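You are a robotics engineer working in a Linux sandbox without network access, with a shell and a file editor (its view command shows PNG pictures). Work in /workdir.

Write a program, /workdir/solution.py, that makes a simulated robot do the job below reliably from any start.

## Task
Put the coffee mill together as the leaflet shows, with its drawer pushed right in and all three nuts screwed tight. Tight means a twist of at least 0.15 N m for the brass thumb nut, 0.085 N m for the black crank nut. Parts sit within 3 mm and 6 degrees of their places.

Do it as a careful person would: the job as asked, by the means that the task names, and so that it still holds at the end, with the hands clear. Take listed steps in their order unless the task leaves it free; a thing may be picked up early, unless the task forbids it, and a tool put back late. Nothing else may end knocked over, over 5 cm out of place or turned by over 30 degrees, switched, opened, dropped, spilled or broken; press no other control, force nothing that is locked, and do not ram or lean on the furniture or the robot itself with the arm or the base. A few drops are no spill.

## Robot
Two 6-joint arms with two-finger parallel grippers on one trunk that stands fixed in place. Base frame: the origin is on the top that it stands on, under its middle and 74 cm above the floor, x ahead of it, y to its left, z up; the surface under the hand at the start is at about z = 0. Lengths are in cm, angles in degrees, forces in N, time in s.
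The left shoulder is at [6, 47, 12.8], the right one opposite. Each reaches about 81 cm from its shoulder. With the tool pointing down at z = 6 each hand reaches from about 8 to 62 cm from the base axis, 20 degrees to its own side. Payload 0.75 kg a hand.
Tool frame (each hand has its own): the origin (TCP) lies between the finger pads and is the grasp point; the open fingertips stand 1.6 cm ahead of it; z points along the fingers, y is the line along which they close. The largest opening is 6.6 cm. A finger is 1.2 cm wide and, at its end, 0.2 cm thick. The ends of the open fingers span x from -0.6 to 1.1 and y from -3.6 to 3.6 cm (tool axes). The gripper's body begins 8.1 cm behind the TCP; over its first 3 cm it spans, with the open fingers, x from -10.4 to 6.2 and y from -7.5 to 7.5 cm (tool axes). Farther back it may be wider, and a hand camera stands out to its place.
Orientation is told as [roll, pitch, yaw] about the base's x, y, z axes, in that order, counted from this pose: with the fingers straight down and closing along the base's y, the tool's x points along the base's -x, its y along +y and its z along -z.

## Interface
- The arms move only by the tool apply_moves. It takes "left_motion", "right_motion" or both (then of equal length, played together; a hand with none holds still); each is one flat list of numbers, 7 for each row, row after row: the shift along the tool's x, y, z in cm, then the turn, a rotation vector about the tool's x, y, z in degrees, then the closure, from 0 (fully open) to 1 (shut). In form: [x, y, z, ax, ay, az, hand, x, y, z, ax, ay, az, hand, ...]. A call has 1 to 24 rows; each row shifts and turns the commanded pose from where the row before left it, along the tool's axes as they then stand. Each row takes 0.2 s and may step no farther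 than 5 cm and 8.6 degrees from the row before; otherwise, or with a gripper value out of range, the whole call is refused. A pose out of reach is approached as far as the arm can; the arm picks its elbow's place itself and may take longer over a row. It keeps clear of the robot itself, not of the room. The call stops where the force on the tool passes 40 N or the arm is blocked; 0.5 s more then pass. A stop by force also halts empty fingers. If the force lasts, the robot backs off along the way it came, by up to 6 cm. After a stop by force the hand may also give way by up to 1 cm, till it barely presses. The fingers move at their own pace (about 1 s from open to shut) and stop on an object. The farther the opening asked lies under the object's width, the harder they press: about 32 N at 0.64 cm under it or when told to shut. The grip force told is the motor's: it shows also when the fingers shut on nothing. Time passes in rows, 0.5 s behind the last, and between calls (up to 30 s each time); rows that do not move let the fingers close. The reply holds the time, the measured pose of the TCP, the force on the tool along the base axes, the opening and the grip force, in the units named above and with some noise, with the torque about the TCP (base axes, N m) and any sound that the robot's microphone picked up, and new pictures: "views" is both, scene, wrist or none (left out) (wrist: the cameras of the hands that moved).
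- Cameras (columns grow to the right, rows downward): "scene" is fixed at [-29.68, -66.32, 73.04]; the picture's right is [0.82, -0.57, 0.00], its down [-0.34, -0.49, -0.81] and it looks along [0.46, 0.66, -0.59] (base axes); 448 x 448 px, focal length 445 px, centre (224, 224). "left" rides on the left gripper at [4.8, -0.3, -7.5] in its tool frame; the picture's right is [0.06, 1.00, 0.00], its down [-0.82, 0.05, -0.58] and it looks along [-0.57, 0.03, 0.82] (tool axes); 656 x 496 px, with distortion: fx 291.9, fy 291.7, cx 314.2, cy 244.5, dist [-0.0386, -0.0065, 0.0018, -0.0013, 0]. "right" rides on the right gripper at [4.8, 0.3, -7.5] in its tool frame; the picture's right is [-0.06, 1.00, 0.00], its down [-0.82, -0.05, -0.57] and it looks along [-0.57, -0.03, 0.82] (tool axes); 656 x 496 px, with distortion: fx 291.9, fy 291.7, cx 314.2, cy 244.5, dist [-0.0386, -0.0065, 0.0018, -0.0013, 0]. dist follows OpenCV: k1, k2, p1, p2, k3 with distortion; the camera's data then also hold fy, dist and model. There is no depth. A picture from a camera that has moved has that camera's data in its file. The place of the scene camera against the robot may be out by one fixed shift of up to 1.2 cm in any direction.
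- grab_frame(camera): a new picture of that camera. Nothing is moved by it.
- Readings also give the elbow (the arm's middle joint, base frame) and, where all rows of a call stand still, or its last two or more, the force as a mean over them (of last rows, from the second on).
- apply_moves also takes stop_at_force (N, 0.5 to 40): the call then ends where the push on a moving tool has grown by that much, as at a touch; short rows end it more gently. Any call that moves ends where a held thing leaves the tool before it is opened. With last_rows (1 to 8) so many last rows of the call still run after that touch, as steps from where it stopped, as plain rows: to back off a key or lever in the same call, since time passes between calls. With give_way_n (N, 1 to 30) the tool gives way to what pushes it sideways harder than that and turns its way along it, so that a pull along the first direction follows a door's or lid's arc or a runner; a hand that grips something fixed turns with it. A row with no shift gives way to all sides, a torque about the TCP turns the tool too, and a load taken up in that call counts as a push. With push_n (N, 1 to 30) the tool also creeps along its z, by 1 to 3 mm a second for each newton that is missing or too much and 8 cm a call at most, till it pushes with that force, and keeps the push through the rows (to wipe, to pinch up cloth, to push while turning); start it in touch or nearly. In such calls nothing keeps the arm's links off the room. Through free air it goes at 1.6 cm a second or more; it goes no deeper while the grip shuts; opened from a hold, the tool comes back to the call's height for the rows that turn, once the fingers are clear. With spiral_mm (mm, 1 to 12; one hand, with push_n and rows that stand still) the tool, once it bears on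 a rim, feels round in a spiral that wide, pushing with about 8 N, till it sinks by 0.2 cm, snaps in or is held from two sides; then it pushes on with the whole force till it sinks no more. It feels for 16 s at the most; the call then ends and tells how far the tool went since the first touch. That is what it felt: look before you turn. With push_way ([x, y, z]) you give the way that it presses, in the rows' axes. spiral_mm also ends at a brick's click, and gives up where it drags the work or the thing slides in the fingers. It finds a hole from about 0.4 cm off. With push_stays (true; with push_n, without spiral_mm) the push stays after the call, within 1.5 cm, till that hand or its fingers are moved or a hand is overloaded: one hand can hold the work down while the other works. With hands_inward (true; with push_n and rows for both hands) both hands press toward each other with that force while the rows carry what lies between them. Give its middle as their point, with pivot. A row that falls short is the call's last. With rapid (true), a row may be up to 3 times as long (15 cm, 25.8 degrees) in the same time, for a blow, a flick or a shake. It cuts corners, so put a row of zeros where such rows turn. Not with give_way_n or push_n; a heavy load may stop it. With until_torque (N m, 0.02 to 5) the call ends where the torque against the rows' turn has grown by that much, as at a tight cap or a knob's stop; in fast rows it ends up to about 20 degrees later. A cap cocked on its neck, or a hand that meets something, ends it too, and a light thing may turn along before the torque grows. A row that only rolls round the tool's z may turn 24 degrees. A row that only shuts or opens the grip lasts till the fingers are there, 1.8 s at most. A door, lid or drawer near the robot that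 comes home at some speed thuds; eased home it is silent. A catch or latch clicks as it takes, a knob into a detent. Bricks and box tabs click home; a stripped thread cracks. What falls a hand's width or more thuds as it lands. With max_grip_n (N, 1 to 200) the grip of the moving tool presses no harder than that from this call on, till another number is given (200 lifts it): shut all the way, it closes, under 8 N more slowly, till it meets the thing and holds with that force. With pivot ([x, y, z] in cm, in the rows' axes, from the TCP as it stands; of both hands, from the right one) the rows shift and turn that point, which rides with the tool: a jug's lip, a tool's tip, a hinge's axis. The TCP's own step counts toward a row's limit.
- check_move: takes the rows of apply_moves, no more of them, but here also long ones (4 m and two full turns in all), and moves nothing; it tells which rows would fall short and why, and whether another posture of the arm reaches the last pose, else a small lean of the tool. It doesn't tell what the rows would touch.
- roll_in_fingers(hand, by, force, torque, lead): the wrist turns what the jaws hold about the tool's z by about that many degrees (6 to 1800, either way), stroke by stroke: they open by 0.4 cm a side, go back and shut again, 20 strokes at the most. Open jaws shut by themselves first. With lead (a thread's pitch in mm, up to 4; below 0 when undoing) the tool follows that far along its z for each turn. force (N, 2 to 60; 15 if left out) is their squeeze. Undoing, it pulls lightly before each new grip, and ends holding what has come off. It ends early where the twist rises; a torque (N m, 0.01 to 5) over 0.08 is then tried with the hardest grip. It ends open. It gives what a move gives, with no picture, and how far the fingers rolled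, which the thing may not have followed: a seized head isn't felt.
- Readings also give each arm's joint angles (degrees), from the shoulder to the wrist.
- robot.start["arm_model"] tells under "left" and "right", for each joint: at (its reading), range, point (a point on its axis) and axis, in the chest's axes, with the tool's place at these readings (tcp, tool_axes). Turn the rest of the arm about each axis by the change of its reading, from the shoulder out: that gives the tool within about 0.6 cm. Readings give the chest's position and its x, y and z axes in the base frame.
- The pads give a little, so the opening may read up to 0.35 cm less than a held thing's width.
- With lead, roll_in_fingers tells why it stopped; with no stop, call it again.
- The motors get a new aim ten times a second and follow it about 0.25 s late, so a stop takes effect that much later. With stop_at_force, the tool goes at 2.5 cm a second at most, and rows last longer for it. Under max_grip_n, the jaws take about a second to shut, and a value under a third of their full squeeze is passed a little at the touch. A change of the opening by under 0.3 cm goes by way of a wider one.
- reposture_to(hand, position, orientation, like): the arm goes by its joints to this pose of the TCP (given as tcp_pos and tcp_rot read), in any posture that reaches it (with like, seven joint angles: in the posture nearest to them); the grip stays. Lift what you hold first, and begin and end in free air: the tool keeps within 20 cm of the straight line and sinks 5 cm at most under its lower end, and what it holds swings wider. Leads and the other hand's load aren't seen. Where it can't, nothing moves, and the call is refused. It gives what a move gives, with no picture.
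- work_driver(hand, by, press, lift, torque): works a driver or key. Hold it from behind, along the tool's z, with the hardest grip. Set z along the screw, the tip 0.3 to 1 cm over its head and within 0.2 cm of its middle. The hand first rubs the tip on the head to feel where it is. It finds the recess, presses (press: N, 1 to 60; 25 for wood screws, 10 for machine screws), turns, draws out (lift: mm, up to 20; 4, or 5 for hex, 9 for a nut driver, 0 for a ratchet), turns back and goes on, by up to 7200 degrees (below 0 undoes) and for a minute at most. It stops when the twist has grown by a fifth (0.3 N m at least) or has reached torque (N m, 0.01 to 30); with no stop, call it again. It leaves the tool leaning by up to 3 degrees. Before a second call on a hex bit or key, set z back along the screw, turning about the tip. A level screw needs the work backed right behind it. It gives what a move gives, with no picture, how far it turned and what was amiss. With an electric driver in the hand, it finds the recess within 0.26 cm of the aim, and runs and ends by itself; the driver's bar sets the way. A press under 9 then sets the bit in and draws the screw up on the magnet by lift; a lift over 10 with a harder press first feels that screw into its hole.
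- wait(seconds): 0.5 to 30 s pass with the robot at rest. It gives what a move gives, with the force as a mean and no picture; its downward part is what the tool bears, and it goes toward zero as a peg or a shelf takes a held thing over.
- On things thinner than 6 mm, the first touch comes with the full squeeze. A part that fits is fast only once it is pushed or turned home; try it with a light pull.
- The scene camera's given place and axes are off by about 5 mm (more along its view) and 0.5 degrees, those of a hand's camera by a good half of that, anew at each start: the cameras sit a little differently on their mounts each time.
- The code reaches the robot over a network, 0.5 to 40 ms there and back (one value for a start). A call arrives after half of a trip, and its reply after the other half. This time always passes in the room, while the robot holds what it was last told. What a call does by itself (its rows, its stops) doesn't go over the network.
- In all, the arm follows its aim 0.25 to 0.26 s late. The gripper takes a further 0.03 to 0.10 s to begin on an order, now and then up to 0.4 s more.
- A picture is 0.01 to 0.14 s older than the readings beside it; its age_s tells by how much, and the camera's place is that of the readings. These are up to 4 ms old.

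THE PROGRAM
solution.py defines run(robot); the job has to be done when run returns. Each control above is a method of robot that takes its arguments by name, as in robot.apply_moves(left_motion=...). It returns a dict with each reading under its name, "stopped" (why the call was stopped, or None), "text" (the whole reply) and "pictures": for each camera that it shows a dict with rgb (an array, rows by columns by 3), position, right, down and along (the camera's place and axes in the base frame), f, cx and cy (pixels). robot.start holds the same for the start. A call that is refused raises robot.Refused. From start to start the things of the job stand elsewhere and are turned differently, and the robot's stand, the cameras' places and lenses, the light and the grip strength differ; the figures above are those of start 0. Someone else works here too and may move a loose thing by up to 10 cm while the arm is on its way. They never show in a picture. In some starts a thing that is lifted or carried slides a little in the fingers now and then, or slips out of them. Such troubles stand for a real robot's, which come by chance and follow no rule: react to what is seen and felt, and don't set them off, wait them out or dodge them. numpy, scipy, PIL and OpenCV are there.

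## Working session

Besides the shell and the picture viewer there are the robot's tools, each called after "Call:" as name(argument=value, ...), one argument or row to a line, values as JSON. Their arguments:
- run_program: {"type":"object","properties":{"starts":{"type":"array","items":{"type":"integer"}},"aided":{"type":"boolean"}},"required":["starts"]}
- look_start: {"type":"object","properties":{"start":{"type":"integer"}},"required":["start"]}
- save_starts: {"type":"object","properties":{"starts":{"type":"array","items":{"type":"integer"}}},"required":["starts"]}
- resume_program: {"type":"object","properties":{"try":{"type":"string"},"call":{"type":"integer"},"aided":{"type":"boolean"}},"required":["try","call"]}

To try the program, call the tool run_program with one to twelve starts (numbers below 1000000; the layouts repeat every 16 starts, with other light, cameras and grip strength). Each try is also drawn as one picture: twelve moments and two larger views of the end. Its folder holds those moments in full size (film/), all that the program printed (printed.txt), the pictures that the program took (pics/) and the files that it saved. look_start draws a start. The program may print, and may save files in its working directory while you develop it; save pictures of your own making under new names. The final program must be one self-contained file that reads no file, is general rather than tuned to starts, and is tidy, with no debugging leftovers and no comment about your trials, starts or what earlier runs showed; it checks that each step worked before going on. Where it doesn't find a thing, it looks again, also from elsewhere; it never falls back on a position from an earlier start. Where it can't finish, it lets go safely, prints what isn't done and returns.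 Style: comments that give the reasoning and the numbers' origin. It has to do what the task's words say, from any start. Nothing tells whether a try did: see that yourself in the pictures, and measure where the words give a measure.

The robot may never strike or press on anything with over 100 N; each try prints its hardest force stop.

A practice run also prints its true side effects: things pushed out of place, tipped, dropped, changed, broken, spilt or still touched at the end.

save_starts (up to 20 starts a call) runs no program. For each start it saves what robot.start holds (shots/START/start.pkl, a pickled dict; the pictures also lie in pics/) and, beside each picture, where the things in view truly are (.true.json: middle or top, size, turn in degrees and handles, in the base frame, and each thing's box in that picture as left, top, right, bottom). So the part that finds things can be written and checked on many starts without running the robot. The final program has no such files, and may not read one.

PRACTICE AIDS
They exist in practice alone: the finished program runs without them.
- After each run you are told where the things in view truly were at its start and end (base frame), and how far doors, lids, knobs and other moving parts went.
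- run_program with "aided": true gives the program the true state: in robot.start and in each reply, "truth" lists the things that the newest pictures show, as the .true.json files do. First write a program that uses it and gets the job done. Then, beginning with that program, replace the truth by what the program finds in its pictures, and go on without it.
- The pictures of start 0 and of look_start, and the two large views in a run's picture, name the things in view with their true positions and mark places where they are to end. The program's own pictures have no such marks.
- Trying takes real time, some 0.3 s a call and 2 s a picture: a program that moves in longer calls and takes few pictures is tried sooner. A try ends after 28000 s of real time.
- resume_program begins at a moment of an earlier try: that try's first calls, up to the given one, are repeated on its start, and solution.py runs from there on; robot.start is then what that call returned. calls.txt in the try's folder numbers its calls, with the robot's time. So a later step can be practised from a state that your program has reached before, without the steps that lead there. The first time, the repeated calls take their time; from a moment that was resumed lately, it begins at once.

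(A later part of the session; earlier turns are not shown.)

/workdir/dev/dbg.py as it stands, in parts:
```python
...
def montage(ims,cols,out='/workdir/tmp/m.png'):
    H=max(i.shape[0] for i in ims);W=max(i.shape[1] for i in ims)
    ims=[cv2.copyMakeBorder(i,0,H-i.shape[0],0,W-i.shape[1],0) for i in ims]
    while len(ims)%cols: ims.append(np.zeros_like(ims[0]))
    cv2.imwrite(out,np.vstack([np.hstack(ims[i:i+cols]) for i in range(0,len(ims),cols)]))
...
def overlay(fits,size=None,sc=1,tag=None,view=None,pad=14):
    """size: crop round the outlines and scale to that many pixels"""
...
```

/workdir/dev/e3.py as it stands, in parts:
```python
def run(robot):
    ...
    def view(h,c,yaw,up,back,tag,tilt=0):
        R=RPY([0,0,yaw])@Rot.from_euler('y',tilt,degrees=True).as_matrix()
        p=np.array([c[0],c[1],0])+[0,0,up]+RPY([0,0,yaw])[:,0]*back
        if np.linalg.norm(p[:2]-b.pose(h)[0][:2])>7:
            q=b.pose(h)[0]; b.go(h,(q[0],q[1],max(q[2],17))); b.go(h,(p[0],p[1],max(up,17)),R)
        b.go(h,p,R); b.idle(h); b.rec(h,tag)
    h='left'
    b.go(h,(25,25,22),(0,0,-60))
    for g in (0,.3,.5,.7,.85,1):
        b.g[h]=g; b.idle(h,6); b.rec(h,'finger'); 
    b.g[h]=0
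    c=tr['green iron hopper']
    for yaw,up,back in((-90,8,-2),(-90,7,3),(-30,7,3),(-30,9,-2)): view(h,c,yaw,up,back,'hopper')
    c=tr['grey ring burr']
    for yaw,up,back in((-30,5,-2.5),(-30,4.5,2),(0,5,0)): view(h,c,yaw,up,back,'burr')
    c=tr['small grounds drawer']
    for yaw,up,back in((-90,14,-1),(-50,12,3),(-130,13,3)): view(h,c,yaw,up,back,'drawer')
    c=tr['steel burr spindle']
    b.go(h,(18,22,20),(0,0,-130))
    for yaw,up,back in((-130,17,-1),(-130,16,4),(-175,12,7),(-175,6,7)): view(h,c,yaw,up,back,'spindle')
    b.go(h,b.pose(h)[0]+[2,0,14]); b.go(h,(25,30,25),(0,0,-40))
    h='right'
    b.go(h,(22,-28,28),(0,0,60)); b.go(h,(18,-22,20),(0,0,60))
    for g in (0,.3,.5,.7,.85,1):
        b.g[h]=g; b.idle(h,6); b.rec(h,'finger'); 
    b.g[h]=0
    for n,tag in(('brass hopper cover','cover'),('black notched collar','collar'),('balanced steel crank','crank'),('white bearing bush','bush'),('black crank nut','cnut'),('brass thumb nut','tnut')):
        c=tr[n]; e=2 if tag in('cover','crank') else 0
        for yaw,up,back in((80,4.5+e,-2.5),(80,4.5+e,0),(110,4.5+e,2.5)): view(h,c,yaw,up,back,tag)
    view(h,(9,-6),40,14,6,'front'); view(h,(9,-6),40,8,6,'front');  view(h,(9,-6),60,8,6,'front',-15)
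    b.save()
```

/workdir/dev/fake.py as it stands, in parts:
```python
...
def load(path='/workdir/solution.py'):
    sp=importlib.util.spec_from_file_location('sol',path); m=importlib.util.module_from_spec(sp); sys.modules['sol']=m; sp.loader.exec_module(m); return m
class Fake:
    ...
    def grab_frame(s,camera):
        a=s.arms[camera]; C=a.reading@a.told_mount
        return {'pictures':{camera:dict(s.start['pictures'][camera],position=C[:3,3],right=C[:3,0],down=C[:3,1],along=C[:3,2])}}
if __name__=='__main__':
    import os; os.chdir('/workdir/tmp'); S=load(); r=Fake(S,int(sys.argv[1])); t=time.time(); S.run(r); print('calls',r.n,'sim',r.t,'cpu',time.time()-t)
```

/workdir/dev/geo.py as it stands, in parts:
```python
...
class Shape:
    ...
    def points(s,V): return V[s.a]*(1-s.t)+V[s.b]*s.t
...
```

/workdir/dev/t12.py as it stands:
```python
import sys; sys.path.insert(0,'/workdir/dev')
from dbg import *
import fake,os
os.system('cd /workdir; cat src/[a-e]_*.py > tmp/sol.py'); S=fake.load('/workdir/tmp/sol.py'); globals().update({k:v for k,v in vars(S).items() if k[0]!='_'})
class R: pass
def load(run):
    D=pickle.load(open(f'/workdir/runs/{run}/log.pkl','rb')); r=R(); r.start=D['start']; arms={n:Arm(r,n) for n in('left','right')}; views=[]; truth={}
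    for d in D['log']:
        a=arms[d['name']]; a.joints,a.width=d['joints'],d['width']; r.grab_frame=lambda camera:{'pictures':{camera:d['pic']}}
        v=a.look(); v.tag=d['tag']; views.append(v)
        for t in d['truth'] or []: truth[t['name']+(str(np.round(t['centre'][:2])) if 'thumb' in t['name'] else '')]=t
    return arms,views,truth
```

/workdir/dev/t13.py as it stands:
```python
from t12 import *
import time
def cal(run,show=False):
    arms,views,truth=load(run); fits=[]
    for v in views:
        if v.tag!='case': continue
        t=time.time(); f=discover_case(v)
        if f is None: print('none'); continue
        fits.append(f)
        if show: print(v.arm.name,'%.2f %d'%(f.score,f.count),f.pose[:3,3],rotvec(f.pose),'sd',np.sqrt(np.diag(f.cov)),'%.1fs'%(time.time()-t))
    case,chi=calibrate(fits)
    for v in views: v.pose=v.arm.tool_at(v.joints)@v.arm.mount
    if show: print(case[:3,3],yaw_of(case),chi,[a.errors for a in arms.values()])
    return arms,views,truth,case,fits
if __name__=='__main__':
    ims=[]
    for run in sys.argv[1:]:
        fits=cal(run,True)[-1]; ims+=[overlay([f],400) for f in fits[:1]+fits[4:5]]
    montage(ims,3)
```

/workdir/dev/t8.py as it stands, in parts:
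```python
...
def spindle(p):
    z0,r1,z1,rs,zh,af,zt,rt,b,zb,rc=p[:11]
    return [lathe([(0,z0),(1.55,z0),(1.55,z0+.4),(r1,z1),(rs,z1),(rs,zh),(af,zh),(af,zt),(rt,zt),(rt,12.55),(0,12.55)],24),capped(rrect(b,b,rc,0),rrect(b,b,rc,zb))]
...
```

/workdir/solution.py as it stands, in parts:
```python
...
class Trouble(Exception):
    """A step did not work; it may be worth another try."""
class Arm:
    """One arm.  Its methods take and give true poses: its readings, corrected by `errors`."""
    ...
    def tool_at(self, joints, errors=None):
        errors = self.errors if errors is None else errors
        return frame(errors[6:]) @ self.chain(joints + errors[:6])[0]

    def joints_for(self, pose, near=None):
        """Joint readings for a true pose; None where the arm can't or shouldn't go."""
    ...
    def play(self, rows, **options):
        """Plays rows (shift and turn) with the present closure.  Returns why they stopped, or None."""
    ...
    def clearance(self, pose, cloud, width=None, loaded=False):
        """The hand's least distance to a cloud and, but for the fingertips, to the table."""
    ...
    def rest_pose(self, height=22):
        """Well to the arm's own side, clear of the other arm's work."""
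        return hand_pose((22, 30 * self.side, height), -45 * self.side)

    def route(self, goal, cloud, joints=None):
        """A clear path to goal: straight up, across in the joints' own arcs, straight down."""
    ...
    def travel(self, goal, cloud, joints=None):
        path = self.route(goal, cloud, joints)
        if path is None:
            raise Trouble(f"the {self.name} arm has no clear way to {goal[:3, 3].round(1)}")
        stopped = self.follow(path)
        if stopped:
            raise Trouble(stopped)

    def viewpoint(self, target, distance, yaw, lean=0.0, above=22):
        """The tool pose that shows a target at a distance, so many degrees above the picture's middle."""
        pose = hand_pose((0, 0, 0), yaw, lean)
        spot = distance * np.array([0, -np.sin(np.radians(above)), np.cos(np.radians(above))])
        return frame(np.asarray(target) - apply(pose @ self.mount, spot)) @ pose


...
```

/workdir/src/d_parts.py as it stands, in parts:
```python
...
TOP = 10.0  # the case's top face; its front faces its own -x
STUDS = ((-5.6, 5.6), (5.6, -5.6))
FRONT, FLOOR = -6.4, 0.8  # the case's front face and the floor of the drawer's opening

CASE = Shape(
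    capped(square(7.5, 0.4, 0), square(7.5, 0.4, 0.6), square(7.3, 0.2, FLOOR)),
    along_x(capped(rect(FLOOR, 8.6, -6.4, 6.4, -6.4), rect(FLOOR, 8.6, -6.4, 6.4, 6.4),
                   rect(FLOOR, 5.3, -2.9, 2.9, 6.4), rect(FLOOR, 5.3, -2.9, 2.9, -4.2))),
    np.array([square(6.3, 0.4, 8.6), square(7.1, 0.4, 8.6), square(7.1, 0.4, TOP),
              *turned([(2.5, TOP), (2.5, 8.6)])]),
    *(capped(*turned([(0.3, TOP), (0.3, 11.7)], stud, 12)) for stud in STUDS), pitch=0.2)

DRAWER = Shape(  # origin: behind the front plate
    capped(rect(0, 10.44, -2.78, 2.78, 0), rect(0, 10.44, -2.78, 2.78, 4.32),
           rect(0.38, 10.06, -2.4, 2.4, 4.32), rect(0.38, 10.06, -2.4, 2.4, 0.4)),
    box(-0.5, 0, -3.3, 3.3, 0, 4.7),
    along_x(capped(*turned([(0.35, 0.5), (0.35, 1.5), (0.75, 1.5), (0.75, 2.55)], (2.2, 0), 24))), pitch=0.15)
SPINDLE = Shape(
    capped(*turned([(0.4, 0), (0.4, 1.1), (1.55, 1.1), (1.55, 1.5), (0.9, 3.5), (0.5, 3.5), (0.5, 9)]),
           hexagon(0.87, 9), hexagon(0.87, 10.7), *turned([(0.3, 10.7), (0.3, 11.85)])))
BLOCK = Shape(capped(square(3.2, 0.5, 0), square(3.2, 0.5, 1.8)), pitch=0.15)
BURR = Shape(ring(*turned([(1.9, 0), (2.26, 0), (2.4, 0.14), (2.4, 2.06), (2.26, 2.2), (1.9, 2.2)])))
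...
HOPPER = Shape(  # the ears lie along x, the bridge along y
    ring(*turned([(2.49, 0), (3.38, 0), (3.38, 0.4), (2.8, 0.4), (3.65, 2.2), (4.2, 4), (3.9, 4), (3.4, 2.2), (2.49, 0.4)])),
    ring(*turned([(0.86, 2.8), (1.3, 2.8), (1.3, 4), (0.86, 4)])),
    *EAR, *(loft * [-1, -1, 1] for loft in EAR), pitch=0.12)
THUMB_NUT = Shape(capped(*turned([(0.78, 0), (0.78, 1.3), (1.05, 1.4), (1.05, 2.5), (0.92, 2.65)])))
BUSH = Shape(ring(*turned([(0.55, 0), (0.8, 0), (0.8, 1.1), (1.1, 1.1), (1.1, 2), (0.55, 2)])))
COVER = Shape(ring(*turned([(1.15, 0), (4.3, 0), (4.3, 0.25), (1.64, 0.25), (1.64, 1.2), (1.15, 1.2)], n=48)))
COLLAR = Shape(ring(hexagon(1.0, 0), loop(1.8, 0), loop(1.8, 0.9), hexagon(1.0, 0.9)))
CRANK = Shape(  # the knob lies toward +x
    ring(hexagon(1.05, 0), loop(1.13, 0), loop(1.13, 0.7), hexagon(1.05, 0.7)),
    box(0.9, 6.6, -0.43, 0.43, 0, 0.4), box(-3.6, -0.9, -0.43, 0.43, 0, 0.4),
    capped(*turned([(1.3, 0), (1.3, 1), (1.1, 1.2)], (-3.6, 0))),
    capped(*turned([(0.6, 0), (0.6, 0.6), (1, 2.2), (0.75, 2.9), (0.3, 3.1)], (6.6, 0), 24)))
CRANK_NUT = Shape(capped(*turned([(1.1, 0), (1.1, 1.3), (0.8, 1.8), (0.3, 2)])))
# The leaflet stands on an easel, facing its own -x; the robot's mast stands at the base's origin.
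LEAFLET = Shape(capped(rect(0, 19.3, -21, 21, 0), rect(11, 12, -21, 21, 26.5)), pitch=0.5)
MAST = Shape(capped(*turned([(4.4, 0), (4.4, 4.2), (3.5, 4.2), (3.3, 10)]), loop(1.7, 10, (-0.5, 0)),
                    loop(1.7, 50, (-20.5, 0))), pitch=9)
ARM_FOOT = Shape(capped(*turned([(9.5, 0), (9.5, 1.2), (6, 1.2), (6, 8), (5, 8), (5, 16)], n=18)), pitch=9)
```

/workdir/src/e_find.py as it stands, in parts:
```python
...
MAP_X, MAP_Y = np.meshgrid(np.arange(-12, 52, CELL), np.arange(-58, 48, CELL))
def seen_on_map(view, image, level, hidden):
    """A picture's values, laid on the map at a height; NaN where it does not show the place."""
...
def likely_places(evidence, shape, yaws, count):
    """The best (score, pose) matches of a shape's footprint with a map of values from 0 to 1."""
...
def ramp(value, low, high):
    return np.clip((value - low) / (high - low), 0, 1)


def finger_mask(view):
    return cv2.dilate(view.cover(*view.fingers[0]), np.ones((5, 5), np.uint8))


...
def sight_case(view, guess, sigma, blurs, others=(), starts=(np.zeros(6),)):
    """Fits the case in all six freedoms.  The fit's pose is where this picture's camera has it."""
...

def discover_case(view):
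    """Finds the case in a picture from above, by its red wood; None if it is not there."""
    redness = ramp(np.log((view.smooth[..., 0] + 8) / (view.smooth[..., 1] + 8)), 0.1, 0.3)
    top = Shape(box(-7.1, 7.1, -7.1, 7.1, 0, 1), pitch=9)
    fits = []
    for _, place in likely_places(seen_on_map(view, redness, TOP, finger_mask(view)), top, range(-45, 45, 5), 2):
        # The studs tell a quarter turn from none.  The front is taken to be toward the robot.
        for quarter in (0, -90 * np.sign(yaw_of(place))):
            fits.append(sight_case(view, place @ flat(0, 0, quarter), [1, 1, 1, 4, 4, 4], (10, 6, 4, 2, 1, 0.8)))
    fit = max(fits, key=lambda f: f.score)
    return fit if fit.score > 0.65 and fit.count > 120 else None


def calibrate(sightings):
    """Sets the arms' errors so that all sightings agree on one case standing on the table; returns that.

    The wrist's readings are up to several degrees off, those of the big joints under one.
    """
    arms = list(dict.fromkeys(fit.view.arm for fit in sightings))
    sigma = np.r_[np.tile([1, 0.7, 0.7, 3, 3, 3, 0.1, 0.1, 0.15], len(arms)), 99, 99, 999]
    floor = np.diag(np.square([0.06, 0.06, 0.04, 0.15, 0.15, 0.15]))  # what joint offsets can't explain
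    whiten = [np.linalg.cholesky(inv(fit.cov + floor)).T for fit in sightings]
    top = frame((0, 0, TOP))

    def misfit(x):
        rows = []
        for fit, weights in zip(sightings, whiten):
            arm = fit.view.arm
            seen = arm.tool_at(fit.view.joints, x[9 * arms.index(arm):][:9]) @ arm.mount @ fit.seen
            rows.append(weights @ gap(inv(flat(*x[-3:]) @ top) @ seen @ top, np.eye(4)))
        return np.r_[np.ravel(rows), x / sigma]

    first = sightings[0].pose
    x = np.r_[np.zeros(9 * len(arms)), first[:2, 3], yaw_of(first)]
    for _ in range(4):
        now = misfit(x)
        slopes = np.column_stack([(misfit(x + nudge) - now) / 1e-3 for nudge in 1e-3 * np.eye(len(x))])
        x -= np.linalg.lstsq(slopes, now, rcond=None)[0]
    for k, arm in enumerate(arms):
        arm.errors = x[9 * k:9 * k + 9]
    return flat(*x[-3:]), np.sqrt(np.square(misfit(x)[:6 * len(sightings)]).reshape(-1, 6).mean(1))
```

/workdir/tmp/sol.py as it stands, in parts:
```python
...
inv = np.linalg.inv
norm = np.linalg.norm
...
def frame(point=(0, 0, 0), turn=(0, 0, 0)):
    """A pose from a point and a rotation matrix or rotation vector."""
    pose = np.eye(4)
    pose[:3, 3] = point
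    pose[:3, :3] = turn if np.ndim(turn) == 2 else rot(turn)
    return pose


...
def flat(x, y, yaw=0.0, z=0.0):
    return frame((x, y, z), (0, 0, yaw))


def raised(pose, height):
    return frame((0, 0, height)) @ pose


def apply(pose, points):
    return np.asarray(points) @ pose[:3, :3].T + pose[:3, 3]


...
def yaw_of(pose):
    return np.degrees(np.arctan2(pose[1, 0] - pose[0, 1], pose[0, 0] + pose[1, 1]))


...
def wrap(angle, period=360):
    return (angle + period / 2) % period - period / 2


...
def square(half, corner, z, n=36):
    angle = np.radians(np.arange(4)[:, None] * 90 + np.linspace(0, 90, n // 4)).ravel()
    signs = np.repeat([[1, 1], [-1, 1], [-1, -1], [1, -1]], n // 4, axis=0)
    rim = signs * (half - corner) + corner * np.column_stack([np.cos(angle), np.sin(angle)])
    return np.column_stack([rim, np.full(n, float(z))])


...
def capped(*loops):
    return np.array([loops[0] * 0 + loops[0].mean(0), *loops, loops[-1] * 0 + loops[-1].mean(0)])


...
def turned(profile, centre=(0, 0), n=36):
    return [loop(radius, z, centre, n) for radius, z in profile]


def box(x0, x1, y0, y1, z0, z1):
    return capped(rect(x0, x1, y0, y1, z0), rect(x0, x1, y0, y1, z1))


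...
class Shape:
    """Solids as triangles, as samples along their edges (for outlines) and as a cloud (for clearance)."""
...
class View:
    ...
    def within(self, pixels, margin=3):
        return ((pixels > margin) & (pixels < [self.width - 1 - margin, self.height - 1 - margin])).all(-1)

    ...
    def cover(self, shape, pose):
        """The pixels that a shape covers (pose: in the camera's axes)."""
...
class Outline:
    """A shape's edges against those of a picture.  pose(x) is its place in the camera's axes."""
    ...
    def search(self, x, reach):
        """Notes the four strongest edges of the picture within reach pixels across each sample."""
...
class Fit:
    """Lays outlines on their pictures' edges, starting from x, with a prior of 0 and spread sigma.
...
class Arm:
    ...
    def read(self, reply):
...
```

```bash
cd /workdir; python - <<'E'
import re
s=open('src/d_parts.py').read()
a=s.index('CASE = Shape('); b=s.index('DRAWER = ')
s=s[:a]+'''CASE = Shape(
    capped(square(7.5, 0.4, 0), square(7.5, 0.4, 0.6), square(7.3, 0.2, FLOOR), square(6.4, 0, FLOOR),
           square(6.4, 0, 8.6), square(7.1, 0.4, 8.6), square(7.1, 0.4, TOP),
           *turned([(2.5, TOP), (2.5, 8.6), (1.7, 8.6), (1.7, 7.4), (0.45, 7.4), (0.45, 6.4)])),
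    box(FRONT - 0.002, -6, -2.9, 2.9, FLOOR, 5.3),  # only the rim of the opening
    *(capped(*turned([(0.3, TOP), (0.3, 11.7)], stud, 12)) for stud in STUDS), pitch=0.2)

'''+s[b:]
open('src/d_parts.py','w').write(s)
s=open('src/e_find.py').read()
a=s.index('def discover_case'); b=s.index('def calibrate')
s=s[:a]+'''def discover_case(view):
    """Finds the case, but for quarter turns, in a picture from above, by its red wood; None if it isn't there."""
    redness = ramp(np.log((view.smooth[..., 0] + 8) / (view.smooth[..., 1] + 8)), 0.1, 0.3)
    top = Shape(box(-7.1, 7.1, -7.1, 7.1, 0, 1), pitch=9)
    places = likely_places(seen_on_map(view, redness, TOP, finger_mask(view)), top, range(-45, 45, 5), 2)
    fit = max((sight_case(view, place, [1, 1, 1, 4, 4, 4], (10, 6, 4, 2, 1, 0.8)) for _, place in places),
              key=lambda fit: fit.score)
    return fit if fit.score > 0.6 and fit.count > 120 else None


def face_case(sightings):
    """Turns the sightings so that the studs stand where they show, with the front toward the robot."""
    def quarters(fit):
        first = 90 * np.round((yaw_of(sightings[0].pose) - yaw_of(fit.pose)) / 90)
        return [flat(0, 0, first + extra) for extra in (0, -90 * np.sign(yaw_of(sightings[0].pose)))]

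    def stud_hits(fit, quarter):
        studs = Outline(fit.view, CASE, lambda x: fit.seen @ quarter, keep=lambda points: points[:, 2] > TOP + 0.1)
        studs.search(None, 3)
        return (studs.strengths * (np.abs(studs.offsets) < 1.2)).max(1).sum()

    choice = np.argmax(np.sum([[stud_hits(fit, quarter) for quarter in quarters(fit)] for fit in sightings], axis=0))
    return [sight_case(fit.view, fit.pose @ quarters(fit)[choice], [1, 1, 1, 4, 4, 4], (2, 1, 0.8)) for fit in sightings]


'''+s[b:]
open('src/e_find.py','w').write(s)
s=open('dev/t13.py').read()
s=s.replace("    case,chi=calibrate(fits)","    fits=face_case(fits)\n    case,chi=calibrate(fits)").replace("if show: print(v.arm","if 0: print(v.arm").replace("if show: print(case","if show: print(np.array([f.score for f in fits]),case")
open('dev/t13.py','w').write(s)
E
python dev/t13.py 009_start0 009_start5 009_start8
cat > dev/t14.py <<'E'
from t13 import *
SH={'drawer':DRAWER,'block':BLOCK,'burr':BURR,'hopper':HOPPER,'bush':BUSH,'cover':COVER,'collar':COLLAR,'steel crank':CRANK,'thumb':THUMB_NUT,'crank nut':CRANK_NUT,'leaflet':LEAFLET,'case':CASE}
def true_pose(t):
    n=t['name']; k=[k for k in SH if k in n and not(k in('burr','block') and 'steel' in n) and not (k=='hopper' and 'cover' in n)]
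    if not k: return None,None
    k=k[0]; x,y,z=t['centre']; yaw=t['yaw']
    if k=='drawer': return k,flat(x,y,yaw+90)@flat(-3.94,0)
    if k=='steel crank': return k,flat(x,y,yaw)@flat(-1.4,0)
    if k=='leaflet': return k,flat(x,y,yaw+90)@flat(-9.65,0)
    return k,flat(x,y,yaw+90*(k=='case'))
if __name__=='__main__':
  import collections; C=collections.defaultdict(list)
  for run in sys.argv[1:]:
    arms,views,truth,case,fits=cal(run); P=[true_pose(t) for t in truth.values()]; P=[p for p in P if p[0]]
    fix=case@inv(dict(P)['case'])
    for v in views:
        hid=finger_mask(v); big=v.cover(CASE,inv(v.pose)@case)|v.cover(MAST,inv(v.pose))
        lg=np.log(v.smooth+8); F=np.dstack([lg[...,0]-lg[...,1],lg[...,2]-lg[...,1],lg[...,1]])
        m=[seen_on_map(v,F[...,k],0,hid|big)[(MAP_X>-3)&(MAP_X<30)&(np.abs(MAP_Y)<36)] for k in range(3)]; t0=np.nanmedian(m,1); C['t0'].append(t0[None])
        C['table'].append((np.array(m).T-t0)[~np.isnan(m[0])][::20])
        for k,T in P:
            if k in('leaflet',) or norm((fix@T-v.pose)[:3,3])>45: continue
            mk=cv2.erode(v.cover(SH[k],inv(v.pose)@fix@T),np.ones((5,5),np.uint8))&~hid&(1 if k=='case' else ~big)
            if mk.sum()>10: C[k].append((F[mk>0]-t0)[np.random.randint(mk.sum(),size=100)])
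  for k,c in C.items():
    c=np.concatenate(c); print('%-12s'%k,*[np.percentile(c[:,j],[3,15,50,85,97]) for j in range(3)])
E
cd dev; python t14.py 009_start0 009_start5 009_start8
```

```text
[0.89 0.8  0.83 0.75 0.87 0.83] [18.98  1.87  0.  ] -0.5180247391154053 [0.4  0.65 0.5  0.51 1.62 1.96] [array([-0.26, -0.43,  0.07,  1.73, -2.11, -3.59, -0.  ,  0.01, -0.02]), array([-0.91, -0.22,  0.07,  0.57,  0.55,  0.73,  0.  , -0.01, -0.01])]
[0.9  0.88 0.82 0.75 0.86 0.83] [17.88  2.11  0.  ] 1.391782170963087 [0.47 0.3  0.55 0.65 1.87 1.9 ] [array([-0.08,  0.17,  0.08, -0.7 ,  2.46, -3.14,  0.  ,  0.02,  0.  ]), array([ 0.56, -0.39,  0.15,  0.4 ,  0.23, -0.91, -0.  , -0.02, -0.02])]
[0.75 0.8  0.83 0.87 0.8  0.76] [18.65 -2.92  0.  ] -0.6016576100258961 [0.47 1.06 0.67 0.77 0.69 1.01] [array([ 0.1 , -0.2 ,  0.2 ,  0.3 , -1.01, -1.48, -0.01,  0.04, -0.03]), array([-1.79, -0.58,  0.04,  3.88,  0.73,  2.12,  0.01, -0.04, -0.01])]
t0           [-0.12 -0.1  -0.08 -0.05 -0.04] [-0.31 -0.31 -0.28 -0.27 -0.26] [4.82 4.88 5.03 5.21 5.38]
table        [-0.06 -0.02 -0.    0.09  0.39] [-0.41 -0.03 -0.    0.03  0.12] [-1.15 -0.53 -0.    0.12  0.37]
hopper       [-0.57 -0.49 -0.35 -0.23 -0.12] [-0.14 -0.08 -0.03  0.    0.03] [-1.71 -1.32 -0.93 -0.66 -0.53]
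cover        [0.05 0.29 0.37 0.4  0.47] [-0.73 -0.61 -0.57 -0.5   0.09] [-1.04 -0.85 -0.6  -0.06  0.49]
steel crank  [0.02 0.06 0.13 0.28 0.5 ] [-0.18 -0.02  0.19  0.23  0.27] [-1.19 -0.68 -0.34  0.17  0.49]
thumb        [0.07 0.11 0.26 0.35 0.4 ] [-0.85 -0.77 -0.54 -0.24  0.23] [-0.97 -0.68 -0.39  0.25  0.61]
crank nut    [-0.01  0.03  0.09  0.14  0.15] [-0.1  -0.02  0.11  0.19  0.24] [-1.67 -1.55 -1.27 -0.79 -0.52]
case         [0.3  0.47 0.63 0.7  0.75] [-0.32 -0.25 -0.17 -0.04  0.1 ] [-1.77 -1.35 -0.87 -0.59 -0.31]
drawer       [0.18 0.25 0.32 0.42 0.52] [-0.44 -0.32 -0.16 -0.09 -0.04] [-1.49 -1.07 -0.69 -0.26  0.02]
burr         [-0.07 -0.02  0.04  0.1   0.12] [-0.02  0.02  0.12  0.22  0.25] [-1.6  -1.34 -0.82 -0.35 -0.02]
bush         [0.04 0.06 0.09 0.13 0.15] [0.01 0.1  0.18 0.26 0.28] [-0.93 -0.38  0.19  0.53  0.62]
collar       [0.03 0.1  0.13 0.15 0.17] [0.04 0.15 0.19 0.2  0.22] [-1.67 -1.26 -0.92 -0.6  -0.49]
block        [0.1  0.19 0.25 0.29 0.32] [-0.31 -0.22 -0.07 -0.03  0.07] [-1.18 -0.88 -0.06  0.08  0.17]
```

```bash
cd /workdir; sed -i 's/rect(11, 12, -21, 21, 26.5)/rect(13, 14, -21, 21, 26.5)/' src/d_parts.py; cat >> src/d_parts.py <<'E'
class Thing:
    """Something on the table.  It is sought by its colour, in a map of the table at the height `level`.

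    period is the least turn after which it looks the same; 0 for round things.
    """

    def __init__(self, name, shape, colour=None, level=0.0, period=0, pose=None):
        self.name, self.shape, self.colour, self.level, self.period = name, shape, colour, level, period
        self.pose = pose  # on the table; None while unknown, held or mounted


E
cat >> src/e_find.py <<'E'
def colour_maps(view, hidden):
    """How well each pixel suits each kind of thing, from 0 to 1, judged against the table's colour.

    The limits lie between what the table (shadows included) and the parts show in many lights.
    """
    logs = np.log(view.smooth + 8)
    layers = logs[..., 0] - logs[..., 1], logs[..., 2] - logs[..., 1], logs[..., 1]
    work = (MAP_X > -3) & (MAP_X < 30) & (np.abs(MAP_Y) < 36)
    on_table = np.array([seen_on_map(view, layer, 0, hidden)[work] for layer in layers])
    on_table = on_table[:, ~np.isnan(on_table[0])]
    table = np.median(on_table, axis=1) if on_table.size else np.median(layers, axis=(1, 2))
    red, blue, light = (layer - usual for layer, usual in zip(layers, table))
    return {"any": np.maximum(ramp(np.hypot(red, blue), 0.06, 0.16), ramp(-light, 0.8, 1.2)),
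            "green": ramp(-red, 0.08, 0.2),
            "brass": ramp(-blue, 0.15, 0.4),
            "beech": ramp(red, 0.08, 0.18) * ramp(-blue, -0.12, -0.02) * ramp(blue, -0.55, -0.4),
            "black": ramp(-light, 0.25, 0.7) * ramp(blue, -0.08, 0.02) * ramp(red, -0.14, -0.06),
            "steel": ramp(blue, 0.04, 0.14),
            "white": ramp(blue, 0.04, 0.14) * ramp(light, -0.8, -0.3)}


def in_camera(view, known):
    """(shape, pose) pairs in a camera's axes, less those that can't be in its picture."""
    placed = [(shape, inv(view.pose) @ pose) for shape, pose in known]
    return [(shape, pose) for shape, pose in placed if view.within(view.pixels(apply(pose, shape.cloud[::7]))).any()]


def locate(shape, guess, views, known, blurs=(8, 5, 3, 2, 1, 0.8), shake=0.15):
    """Fits a shape that rests on the table.  Each camera may be turned a little (shake, degrees)."""
    def placed(x):
        return frame(x[:3]) @ guess @ flat(0, 0, x[3])

    def outline(k, view):
        return Outline(view, shape, lambda x: frame(turn=(*x[4 + 2 * k:6 + 2 * k], 0)) @ inv(view.pose) @ placed(x),
                       in_camera(view, known))

    fit = Fit([outline(k, view) for k, view in enumerate(views)], np.zeros(4 + 2 * len(views)),
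              [1, 1, 0.1, 10] + [shake] * 2 * len(views), blurs)
    fit.pose = placed(fit.x)
    return fit


class Search:
    """Seeks things on the table in a set of pictures.  known: (shape, pose) of what is accounted for."""

    def __init__(self, views, known):
        self.views, self.known = views, []
        self.hidden = [finger_mask(view) for view in views]
        for shape, pose in known:
            self.account_for(shape, pose)
        self.colours = [colour_maps(view, hidden) for view, hidden in zip(views, self.hidden)]

    def account_for(self, shape, pose):
        self.known.append((shape, pose))
        for view, hidden in zip(self.views, self.hidden):
            hidden |= cv2.dilate(view.cover(shape, inv(view.pose) @ pose), np.ones((3, 3), np.uint8))

    def evidence(self, thing):
        """A place counts if no picture shows bare table there, and if it shows the right colour."""
        def stack(kind):
            return np.ma.masked_invalid([seen_on_map(view, colours[kind], thing.level, hidden)
                                         for view, colours, hidden in zip(self.views, self.colours, self.hidden)])
        return ((stack("any").min(0) + stack(thing.colour).mean(0)) / 2).filled(np.nan)

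    def shown(self, shape, pose):
        """(view, share of the shape in sight, its colours) for the three pictures that show it best."""
        found = []
        for view, colours, hidden in zip(self.views, self.colours, self.hidden):
            points = apply(inv(view.pose) @ pose, shape.cloud)
            pixels = view.pixels(points)
            column, row = np.round(pixels[view.within(pixels) & (points[:, 2] > 1)]).astype(int).T
            free = hidden[row, column] == 0
            share = free.sum() / len(points)
            if share > 0.4:
                found.append((share ** 2 / norm(points.mean(0)), view,
                              {kind: image[row[free], column[free]].mean() for kind, image in colours.items()}))
        return [entry[1:] for entry in sorted(found, key=lambda entry: -entry[0])[:3]]

    def judge(self, thing, guess):
        """Fits the thing near a guess.  The fit's worth, 0 to 1, joins its edges and its colour."""
        shown = self.shown(thing.shape, guess)
        if not shown:
            return None
        near = [(shape, pose) for shape, pose in self.known if norm((pose - guess)[:3, 3]) < 25]
        fit = locate(thing.shape, guess, [view for view, _ in shown], near, shake=0.3)
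        colour = np.mean([colours[thing.colour] for _, colours in self.shown(thing.shape, fit.pose) or shown])
        fit.worth = fit.score * np.sqrt(colour)
        return fit

    def find(self, thing, count=4):
        """The fits at the likeliest places, the best first."""
        yaws = np.arange(0, thing.period, 7.5) if thing.period else [0]
        places = likely_places(self.evidence(thing), thing.shape, yaws, count)
        fits = []
        for match, place in places:
            if match > max(0.15, 0.5 * places[0][0]):
                for half_turn in (0, 180) if thing.period == 360 else (0,):
                    fits.append(self.judge(thing, place @ frame(thing.shape.bounds.mean(0) * [2, 2, 0] * half_turn / 180, (0, 0, half_turn))))
                    if fits[-1]: fits[-1].match = match
        return sorted(filter(None, fits), key=lambda fit: -fit.worth)


E
cat > dev/t15.py <<'E'
from t14 import *
def things(): return [Thing('hopper',HOPPER,'green',.8,180),Thing('drawer',DRAWER,'beech',2,360),Thing('block',BLOCK,'beech',1.5,90),Thing('cover',COVER,'brass',.2),Thing('steel crank',CRANK,'steel',.5,360),
 Thing('burr',BURR,'black',1.6),Thing('collar',COLLAR,'black',.6,60),Thing('crank nut',CRANK_NUT,'black',1),Thing('bush',BUSH,'white',1.5),Thing('thumb',THUMB_NUT,'brass',2),Thing('thumb',THUMB_NUT,'brass',2)]
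if __name__=='__main__':
  for run in sys.argv[1:]:
    arms,views,truth,case,fits=cal(run); P=[true_pose(t) for t in truth.values()]; P=[p for p in P if p[0]]; fix=case@inv(dict(P)['case']); ims=[]
    t=time.time(); s=Search(views,[(CASE,case),(MAST,frame()),(ARM_FOOT,flat(6,47)),(ARM_FOOT,flat(6,-47))]); print(run,'%.1fs'%(time.time()-t))
    ev=s.evidence(Thing('l',LEAFLET,'any',.3)); cv2.imwrite('/workdir/tmp/ev.png',cv2.resize((np.nan_to_num(ev,nan=.35)*255).astype(np.uint8).T[::-1,::-1],None,fx=2,fy=2))
    m,T=likely_places(ev,LEAFLET,range(-20,21,4),1)[0]; E=inv(fix@dict(P)['leaflet'])@T; print(' leaflet %.2f'%m,E[:2,3],'%.0f'%yaw_of(E)); s.account_for(LEAFLET,T)
    for th in things():
        t=time.time(); F=s.find(th)
        if not F: print(th.name,'none'); continue
        f=F[0]; E=min((inv(fix@T)@f.pose for k,T in P if k==th.name),key=lambda E:norm(E[:2,3]))
        print(' %-11s'%th.name,E[:3,3],'%4.0f'%wrap(yaw_of(E),th.period or 1),' | '.join('m%.2f s%.2f w%.2f n%d'%(f.match,f.score,f.worth,f.count) for f in F[:3]),'%.1fs'%(time.time()-t)); s.account_for(th.shape,f.pose)
        if th.name=='block': s.account_for(SPINDLE,raised(f.pose,.7))
        ims.append(overlay([f],250,tag=th.name))
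    montage(ims,6)
E
cd dev; python t15.py 009_start0 009_start8 009_start5
```

```text
009_start0 3.2s
 leaflet 0.43 [-0.05  0.09] -0
 hopper      [ 0.01 -0.07  0.01]    0 m0.48 s0.76 w0.73 n1934 | m0.24 s0.75 w0.73 n1929 3.6s
 drawer      [-0.13 -0.05 -0.15]    0 m0.59 s0.92 w0.89 n1700 | m0.47 s0.93 w0.89 n1703 | m0.50 s0.92 w0.89 n1703 7.3s
 block       [-0.03 -0.1  -0.21]   -0 m0.75 s0.94 w0.85 n390 | m0.49 s0.93 w0.84 n393 2.1s
 cover       [ 0.07 -0.05  0.02]    0 m0.86 s0.86 w0.81 n793 1.7s
 steel crank [ 0.06 -0.    0.04]   -1 m0.43 s0.64 w0.50 n830 | m0.57 s0.64 w0.50 n823 | m0.40 s0.40 w0.37 n138 5.2s
 burr        [-0.13 -0.02 -0.05]   -0 m0.24 s0.75 w0.63 n728 2.0s
 collar      [0.07 0.01 0.07]   28 m0.66 s0.70 w0.60 n305 1.7s
 crank nut   [-0.05  0.02 -0.06]    0 m0.62 s0.65 w0.48 n177 | m0.41 s0.43 w0.38 n23 | m0.40 s0.27 w0.23 n131 2.4s
 bush        [ 0.07  0.   -0.07]   -0 m0.63 s0.77 w0.69 n204 1.8s
 thumb       [ 0.03  0.01 -0.04]    0 m0.58 s0.75 w0.67 n221 | m0.58 s0.61 w0.44 n182 2.2s
 thumb       [ 0.06  0.07 -0.05]   -0 m0.58 s0.61 w0.44 n182 1.8s
009_start8 3.1s
 leaflet 0.48 [-0.16  0.16] 1
 hopper      [-0.11  0.    0.05]   -0 m0.23 s0.70 w0.68 n1950 | m0.41 s0.70 w0.68 n1948 | m0.24 s0.70 w0.68 n1951 5.6s
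 drawer      [-0.01 -0.04 -0.12]   -0 m0.47 s0.89 w0.86 n1626 | m0.58 s0.89 w0.86 n1626 | m0.46 s0.84 w0.81 n1659 7.4s
 block       [-0.   -0.24 -0.22]   -0 m0.75 s0.91 w0.85 n448 | m0.40 s0.91 w0.85 n448 | m0.44 s0.39 w0.30 n462 2.6s
 cover       [0.   0.12 0.02]    0 m0.86 s0.89 w0.81 n727 1.9s
 steel crank [ 0.14 -0.02 -0.2 ]    0 m0.40 s0.66 w0.55 n714 | m0.55 s0.66 w0.55 n713 | m0.55 s0.42 w0.34 n734 5.9s
 burr        [ 0.06 -0.17 -0.07]   -0 m0.27 s0.84 w0.68 n681 2.0s
 collar      [ 0.03 -0.03  0.15]  -23 m0.66 s0.82 w0.80 n321 1.9s
 crank nut   [ 0.09  0.   -0.06]    0 m0.62 s0.63 w0.51 n170 | m0.33 s0.32 w0.25 n113 | m0.35 s0.26 w0.22 n105 2.2s
 bush        [-0.02  0.11 -0.06]    0 m0.70 s0.82 w0.69 n209 1.7s
 thumb       [-0.02  0.14 -0.05]   -0 m0.77 s0.67 w0.58 n181 | m0.56 s0.69 w0.55 n234 2.1s
 thumb       [ 0.03  0.09 -0.05]   -0 m0.56 s0.69 w0.55 n234 1.8s
009_start5 2.7s
 leaflet 0.46 [ 0.12 -0.04] -0
 hopper      [0.15 0.27 0.04]    0 m0.19 s0.72 w0.69 n1708 | m0.22 s0.72 w0.69 n1931 | m0.36 s0.72 w0.68 n1927 5.4s
 drawer      [ 0.28 -0.13 -0.07]    0 m0.60 s0.90 w0.87 n1578 | m0.47 s0.90 w0.87 n1579 | m0.57 s0.88 w0.85 n1510 6.7s
 block       [-0.09  0.39 -0.07]   -0 m0.55 s0.94 w0.86 n366 | m0.43 s0.93 w0.86 n368 | m0.36 s0.34 w0.26 n391 2.4s
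 cover       [ 0.17 -0.1   0.04]    0 m0.79 s0.87 w0.78 n762 1.8s
 steel crank [-0.03 -0.22 -0.22]   -0 m0.43 s0.73 w0.60 n725 | m0.43 s0.45 w0.35 n740 | m0.41 s0.38 w0.30 n329 5.0s
 burr        [0.22 0.44 0.04]    0 m0.24 s0.87 w0.74 n713 | m0.19 s0.14 w0.13 n134 1.9s
 collar      [ 0.14 -0.23  0.13]  -20 m0.65 s0.80 w0.77 n312 1.7s
 crank nut   [ 0.01 -0.13 -0.11]    0 m0.59 s0.57 w0.53 n237 | m0.37 s0.31 w0.31 n107 | m0.35 s0.30 w0.30 n97 2.2s
 bush        [ 0.03 -0.18 -0.09]   -0 m0.47 s0.83 w0.71 n212 | m0.31 s0.52 w0.00 n196 2.0s
 thumb       [-0.06 -0.17 -0.04]    0 m0.74 s0.72 w0.62 n187 | m0.43 s0.79 w0.53 n183 2.1s
 thumb       [-0.05 -0.12 -0.04]    0 m0.43 s0.79 w0.53 n183 | m0.34 s0.53 w0.39 n67 1.8s
```

View /workdir/tmp/m.png

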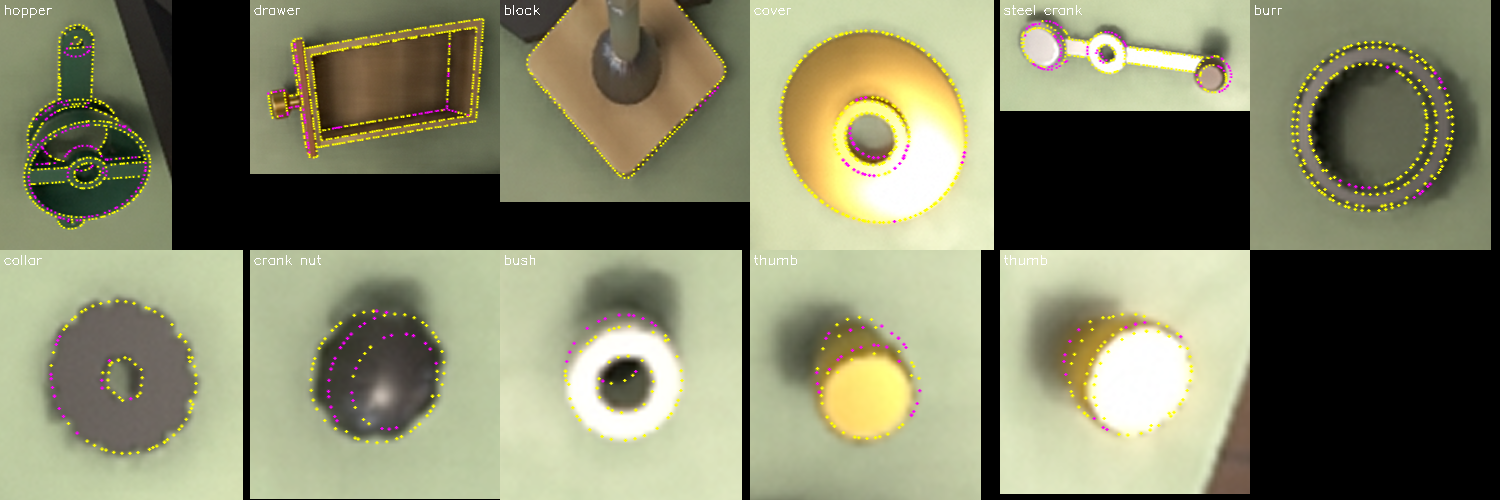

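View /workdir/tmp/ev.png

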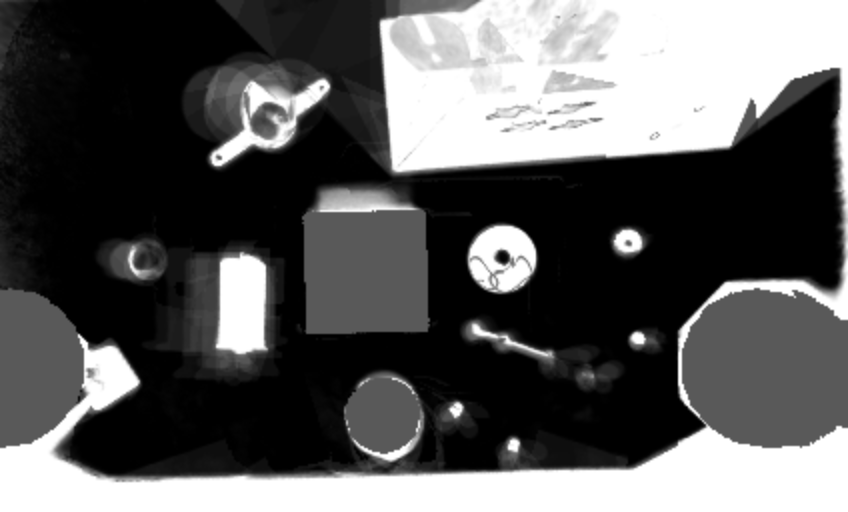

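```bash
cd /workdir; python - <<'E'
s=open('src/e_find.py').read()
a=s.index('    def find(self, thing')
s=s[:a]+'''    def find(self, thing):
        """The best fit at the likeliest places, or None."""
        yaws = np.arange(0, thing.period, 7.5) if thing.period else [0]
        ways = [np.eye(4)]
        if thing.period == 360:  # a footprint hardly tells one end from the other
            ways.append(flat(*thing.shape.bounds.sum(0)[:2], 180))
        best = None
        for match, place in likely_places(self.evidence(thing), thing.shape, yaws, 5):
            if match < 0.12 or (best and best.worth > 0.6):
                break
            fits = filter(None, [best] + [self.judge(thing, place @ way) for way in ways])
            best = max(fits, key=lambda fit: fit.worth, default=None)
        return best if best and best.worth > 0.4 and best.count > 40 else None


'''
s=s.replace("    return flat(*x[-3:]), np.sqrt(np.square(misfit(x)[:6 * len(sightings)]).reshape(-1, 6).mean(1))","    return flat(*x[-3:]), np.sqrt(np.square(misfit(x)[:6 * len(sightings)]).reshape(-1, 6).mean(1))")
open('src/e_find.py','w').write(s)
s=open('src/d_parts.py').read()
s=s.replace("[(9.5, 0), (9.5, 1.2)","[(10.6, 0), (10.6, 1.2)")
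open('src/d_parts.py','w').write(s)
E
cat > src/f_cell.py <<'E'
# ------------------------------------------------------------------------------- what stands where

class Cell:
    """The two arms and all that is known about the table."""

    def __init__(self, robot):
        self.robot = robot
        self.arms = self.left, self.right = Arm(robot, "left"), Arm(robot, "right")
        self.case = Thing("case", CASE)
        self.leaflet = Thing("leaflet", LEAFLET, "any", 0.3)
        self.hopper = Thing("hopper", HOPPER, "green", 0.4, 180)
        self.drawer = Thing("drawer", DRAWER, "beech", 2, 360)
        self.block = Thing("spindle block", BLOCK, "beech", 1.5, 90)
        self.spindle = Thing("spindle", SPINDLE, "steel", 1, 60)
        self.cover = Thing("cover", COVER, "brass", 0.2)
        self.crank = Thing("crank", CRANK, "steel", 0.4, 360)
        self.burr = Thing("ring burr", BURR, "black", 2.1)
        self.collar = Thing("collar", COLLAR, "black", 0.6, 60)
        self.crank_nut = Thing("crank nut", CRANK_NUT, "black", 1)
        self.bush = Thing("bush", BUSH, "white", 1.7)
        self.thumb_nuts = [Thing("thumb nut", THUMB_NUT, "brass", 2) for _ in STUDS]
        # Large things are sought first: their knobs and bosses could pass for the small ones.
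        self.loose = [self.hopper, self.drawer, self.block, self.spindle, self.cover, self.crank, self.burr,
                      self.collar, self.crank_nut, self.bush, *self.thumb_nuts]
        self.mounted = {}  # part: its pose in the case's axes
        self.surveyed = False

    def on_case(self, case=None, but=()):
        case = self.case.pose if case is None else case
        return [(part.shape, case @ pose) for part, pose in self.mounted.items() if part not in but]

    def known(self, but=()):
        """(shape, pose) of everything whose place is known."""
        things = [thing for thing in (self.case, self.leaflet, *self.loose) if thing.pose is not None and thing not in but]
        return [(MAST, frame()), *((ARM_FOOT, flat(*arm.hinges[0, :2])) for arm in self.arms),
                *((thing.shape, thing.pose) for thing in things), *self.on_case(but=but)]

    def cloud(self, but=()):
        """Points on everything that a hand must keep clear of."""
        points = [apply(pose, shape.cloud) for shape, pose in self.known(but)]
        if not self.surveyed:  # parts are under 13 cm high, and the leaflet stands at the far side
            points += [Shape(box(-6, 45, -40, 40, 12, 13), box(38, 55, -55, 8, 0, 27), pitch=9).cloud[::4]]
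        return np.concatenate(points)

    def rest(self, arm):
        if norm((arm.tool - arm.rest_pose())[:3, 3]) > 2:
            arm.travel(arm.rest_pose(), self.cloud())

    def other(self, arm):
        return self.right if arm is self.left else self.left

    def view_from(self, arm, target, distance, yaw, lean=0, above=22):
        """A picture of a target, from as near the wanted side as the arm can get; None if it can't."""
        cloud = self.cloud()
        for turn, more in itertools.product((0, 20, -20, 45, -45), (0, 7, -7, 15, -15)):
            pose = arm.viewpoint(target, distance, yaw + turn, lean + more, above)
            if arm.clearance(pose, cloud) > 1.5 and arm.route(pose, cloud):
                arm.travel(pose, cloud)
                return arm.look()
        return None

    def tour(self, arm, stops, turn=0):
        """Pictures from a list of stops given for the left arm; the right arm's are their mirror image."""
        self.rest(self.other(arm))
        views = [self.view_from(arm, (x, y * arm.side, z), distance, (yaw + turn) * arm.side, lean, above)
                 for (x, y, z), distance, yaw, lean, above in stops]
        return [view for view in views if view]

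    def survey(self):
        """Finds the case, learns the arms' errors from it, and finds the parts."""
        # target, distance, yaw, lean, degrees above the picture's middle
        middle = [((19, 0, TOP), 23, -70, 0, 12), ((19, 0, TOP), 20, -10, 0, 10), ((19, 0, TOP), 20, -135, 0, 8)]
        views, sightings = [], []
        for arm in self.arms:
            for turn in (0, 25, -25):
                new = self.tour(arm, middle, turn)
                views += new
                sightings += filter(None, map(discover_case, new))
                if sum(fit.view.arm is arm for fit in sightings) >= 3:
                    break
            else:
                raise Trouble(f"the {arm.name} hand's camera does not find the case")
            views += self.tour(arm, self.SIDE_STOPS)
        sightings = face_case(sightings)
        self.case.pose, misfits = calibrate(sightings)
        while misfits.max() > 4 and len(sightings) > 4:  # one that disagrees is a wrong fit
            del sightings[misfits.argmax()]
            self.case.pose, misfits = calibrate(sightings)
        for view in views:
            view.pose = view.arm.tool_at(view.joints) @ view.arm.mount
        search = Search(views, self.known())
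        self.leaflet.pose = likely_places(search.evidence(self.leaflet), LEAFLET, range(-20, 21, 4), 1)[0][1]
        search.account_for(LEAFLET, self.leaflet.pose)
        self.surveyed = True
        self.identify(search, [thing for thing in self.loose if thing is not self.spindle])

    SIDE_STOPS = [((6, 12, 0), 30, -100, 0, 22), ((7, 22, 0), 28, -170, 0, 22), ((20, 20, 0), 30, -170, 0, 24),
                  ((5, 30, 0), 28, -100, 14, 24), ((20, 30, 0), 29, -60, 10, 24), ((32, 16, 0), 31, -20, 0, 24)]

    def identify(self, search, things):
        for thing in things:
            fit = search.find(thing)
            thing.pose = fit.pose if fit else None
            if fit:
                search.account_for(thing.shape, thing.pose)
            if fit and thing is self.block:
                self.spindle.pose = raised(thing.pose, 0.7)
                search.account_for(SPINDLE, self.spindle.pose)


E
cat > dev/e7.py <<'E'
import pickle
def run(robot):
    log=[]; tag=['survey']
    look=Arm.look
    def rec(a):
        g=robot.grab_frame
        class P:
            def grab_frame(s,camera):
                o=g(camera=camera); log.append(dict(name=a.name,pic=o['pictures'][camera],tag=tag[0],joints=a.joints,width=a.width,truth=o.get('truth'),errors=a.errors)); return o
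        a.robot=P(); v=look(a); a.robot=robot; return v
    Arm.look=rec
    c=Cell(robot); c.survey(); print([t.name for t in c.loose if t.pose is None])
    try:
      for a,things in((c.right,[c.cover,c.crank,c.collar,c.crank_nut,c.bush,*c.thumb_nuts]),(c.left,[c.hopper,c.drawer,c.burr,c.spindle,c.case])):
        c.rest(c.other(a))
        for t in things:
            if t.pose is None: continue
            tag[0]=t.name; cloud=c.cloud(); mid=apply(t.pose,t.shape.bounds.mean(0)); size=np.ptp(t.shape.bounds,axis=0).max()
            if t is c.case: mid=apply(t.pose,(-6.4,0,3.5)); size=9
            done=[]
            for lean,dist,want in((-50,11.5+size*.55,1),(-35,11.5+size*.55,1),(0,10+size*.6,1)):
                C=[]
                for yaw in range(-180,180,15):
                    if t is c.case and abs(yaw)>70: continue
                    for dl in(0,8):
                        T=a.viewpoint(mid,dist,yaw,lean+dl,4 if size<5 else 10)
                        cl=a.clearance(T,cloud)
                        if cl>1 and T[2,3]>2.3: C.append((min(cl,2)-dl/8-3*any(abs(wrap(yaw-y))<50 for y in done),yaw,T))
                for _,yaw,T in sorted(C,key=lambda c:-c[0]):
                    if a.joints_for(T) is not None and a.route(T,cloud):
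                        a.travel(T,cloud); a.play([np.zeros(6)]); a.look(); done.append(yaw); break
    finally:
      pickle.dump(dict(log=log,start=robot.start,poses={t.name+str(i):t.pose for i,t in enumerate([c.case,*c.loose])},errors={a.name:a.errors for a in c.arms}),open('log.pkl','wb'))
E
cat src/[a-f]_*.py dev/e7.py > solution.py
cat >> dev/fake.py <<'E'
E
python - <<'E'
s=open('/workdir/dev/fake.py').read()
s=s.replace("        return {'pictures':{camera:dict(s.start['pictures'][camera],position=C[:3,3],right=C[:3,0],down=C[:3,1],along=C[:3,2])}}",
"""        if getattr(s,'pics',None):
            p=min((d['pic'] for d in s.pics if d['name']==camera),key=lambda p:np.linalg.norm(p['position']-C[:3,3])+20*np.linalg.norm(p['right']-C[:3,0])); return {'pictures':{camera:p}}
        return {'pictures':{camera:dict(s.start['pictures'][camera],position=C[:3,3],right=C[:3,0],down=C[:3,1],along=C[:3,2])}}""")
s=s.replace("t=time.time(); S.run(r)","r.pics=len(sys.argv)>2 and pickle.load(open(f'/workdir/runs/{sys.argv[2]}/log.pkl','rb'))['log']; t=time.time(); S.run(r)")
open('/workdir/dev/fake.py','w').write(s)
E
time python dev/fake.py 8 009_start8
```

```text
[]
calls 111 sim 310.7 cpu 171.47049736976624
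real	2m53.671s
user	3m4.978s
sys	0m2.318s
```

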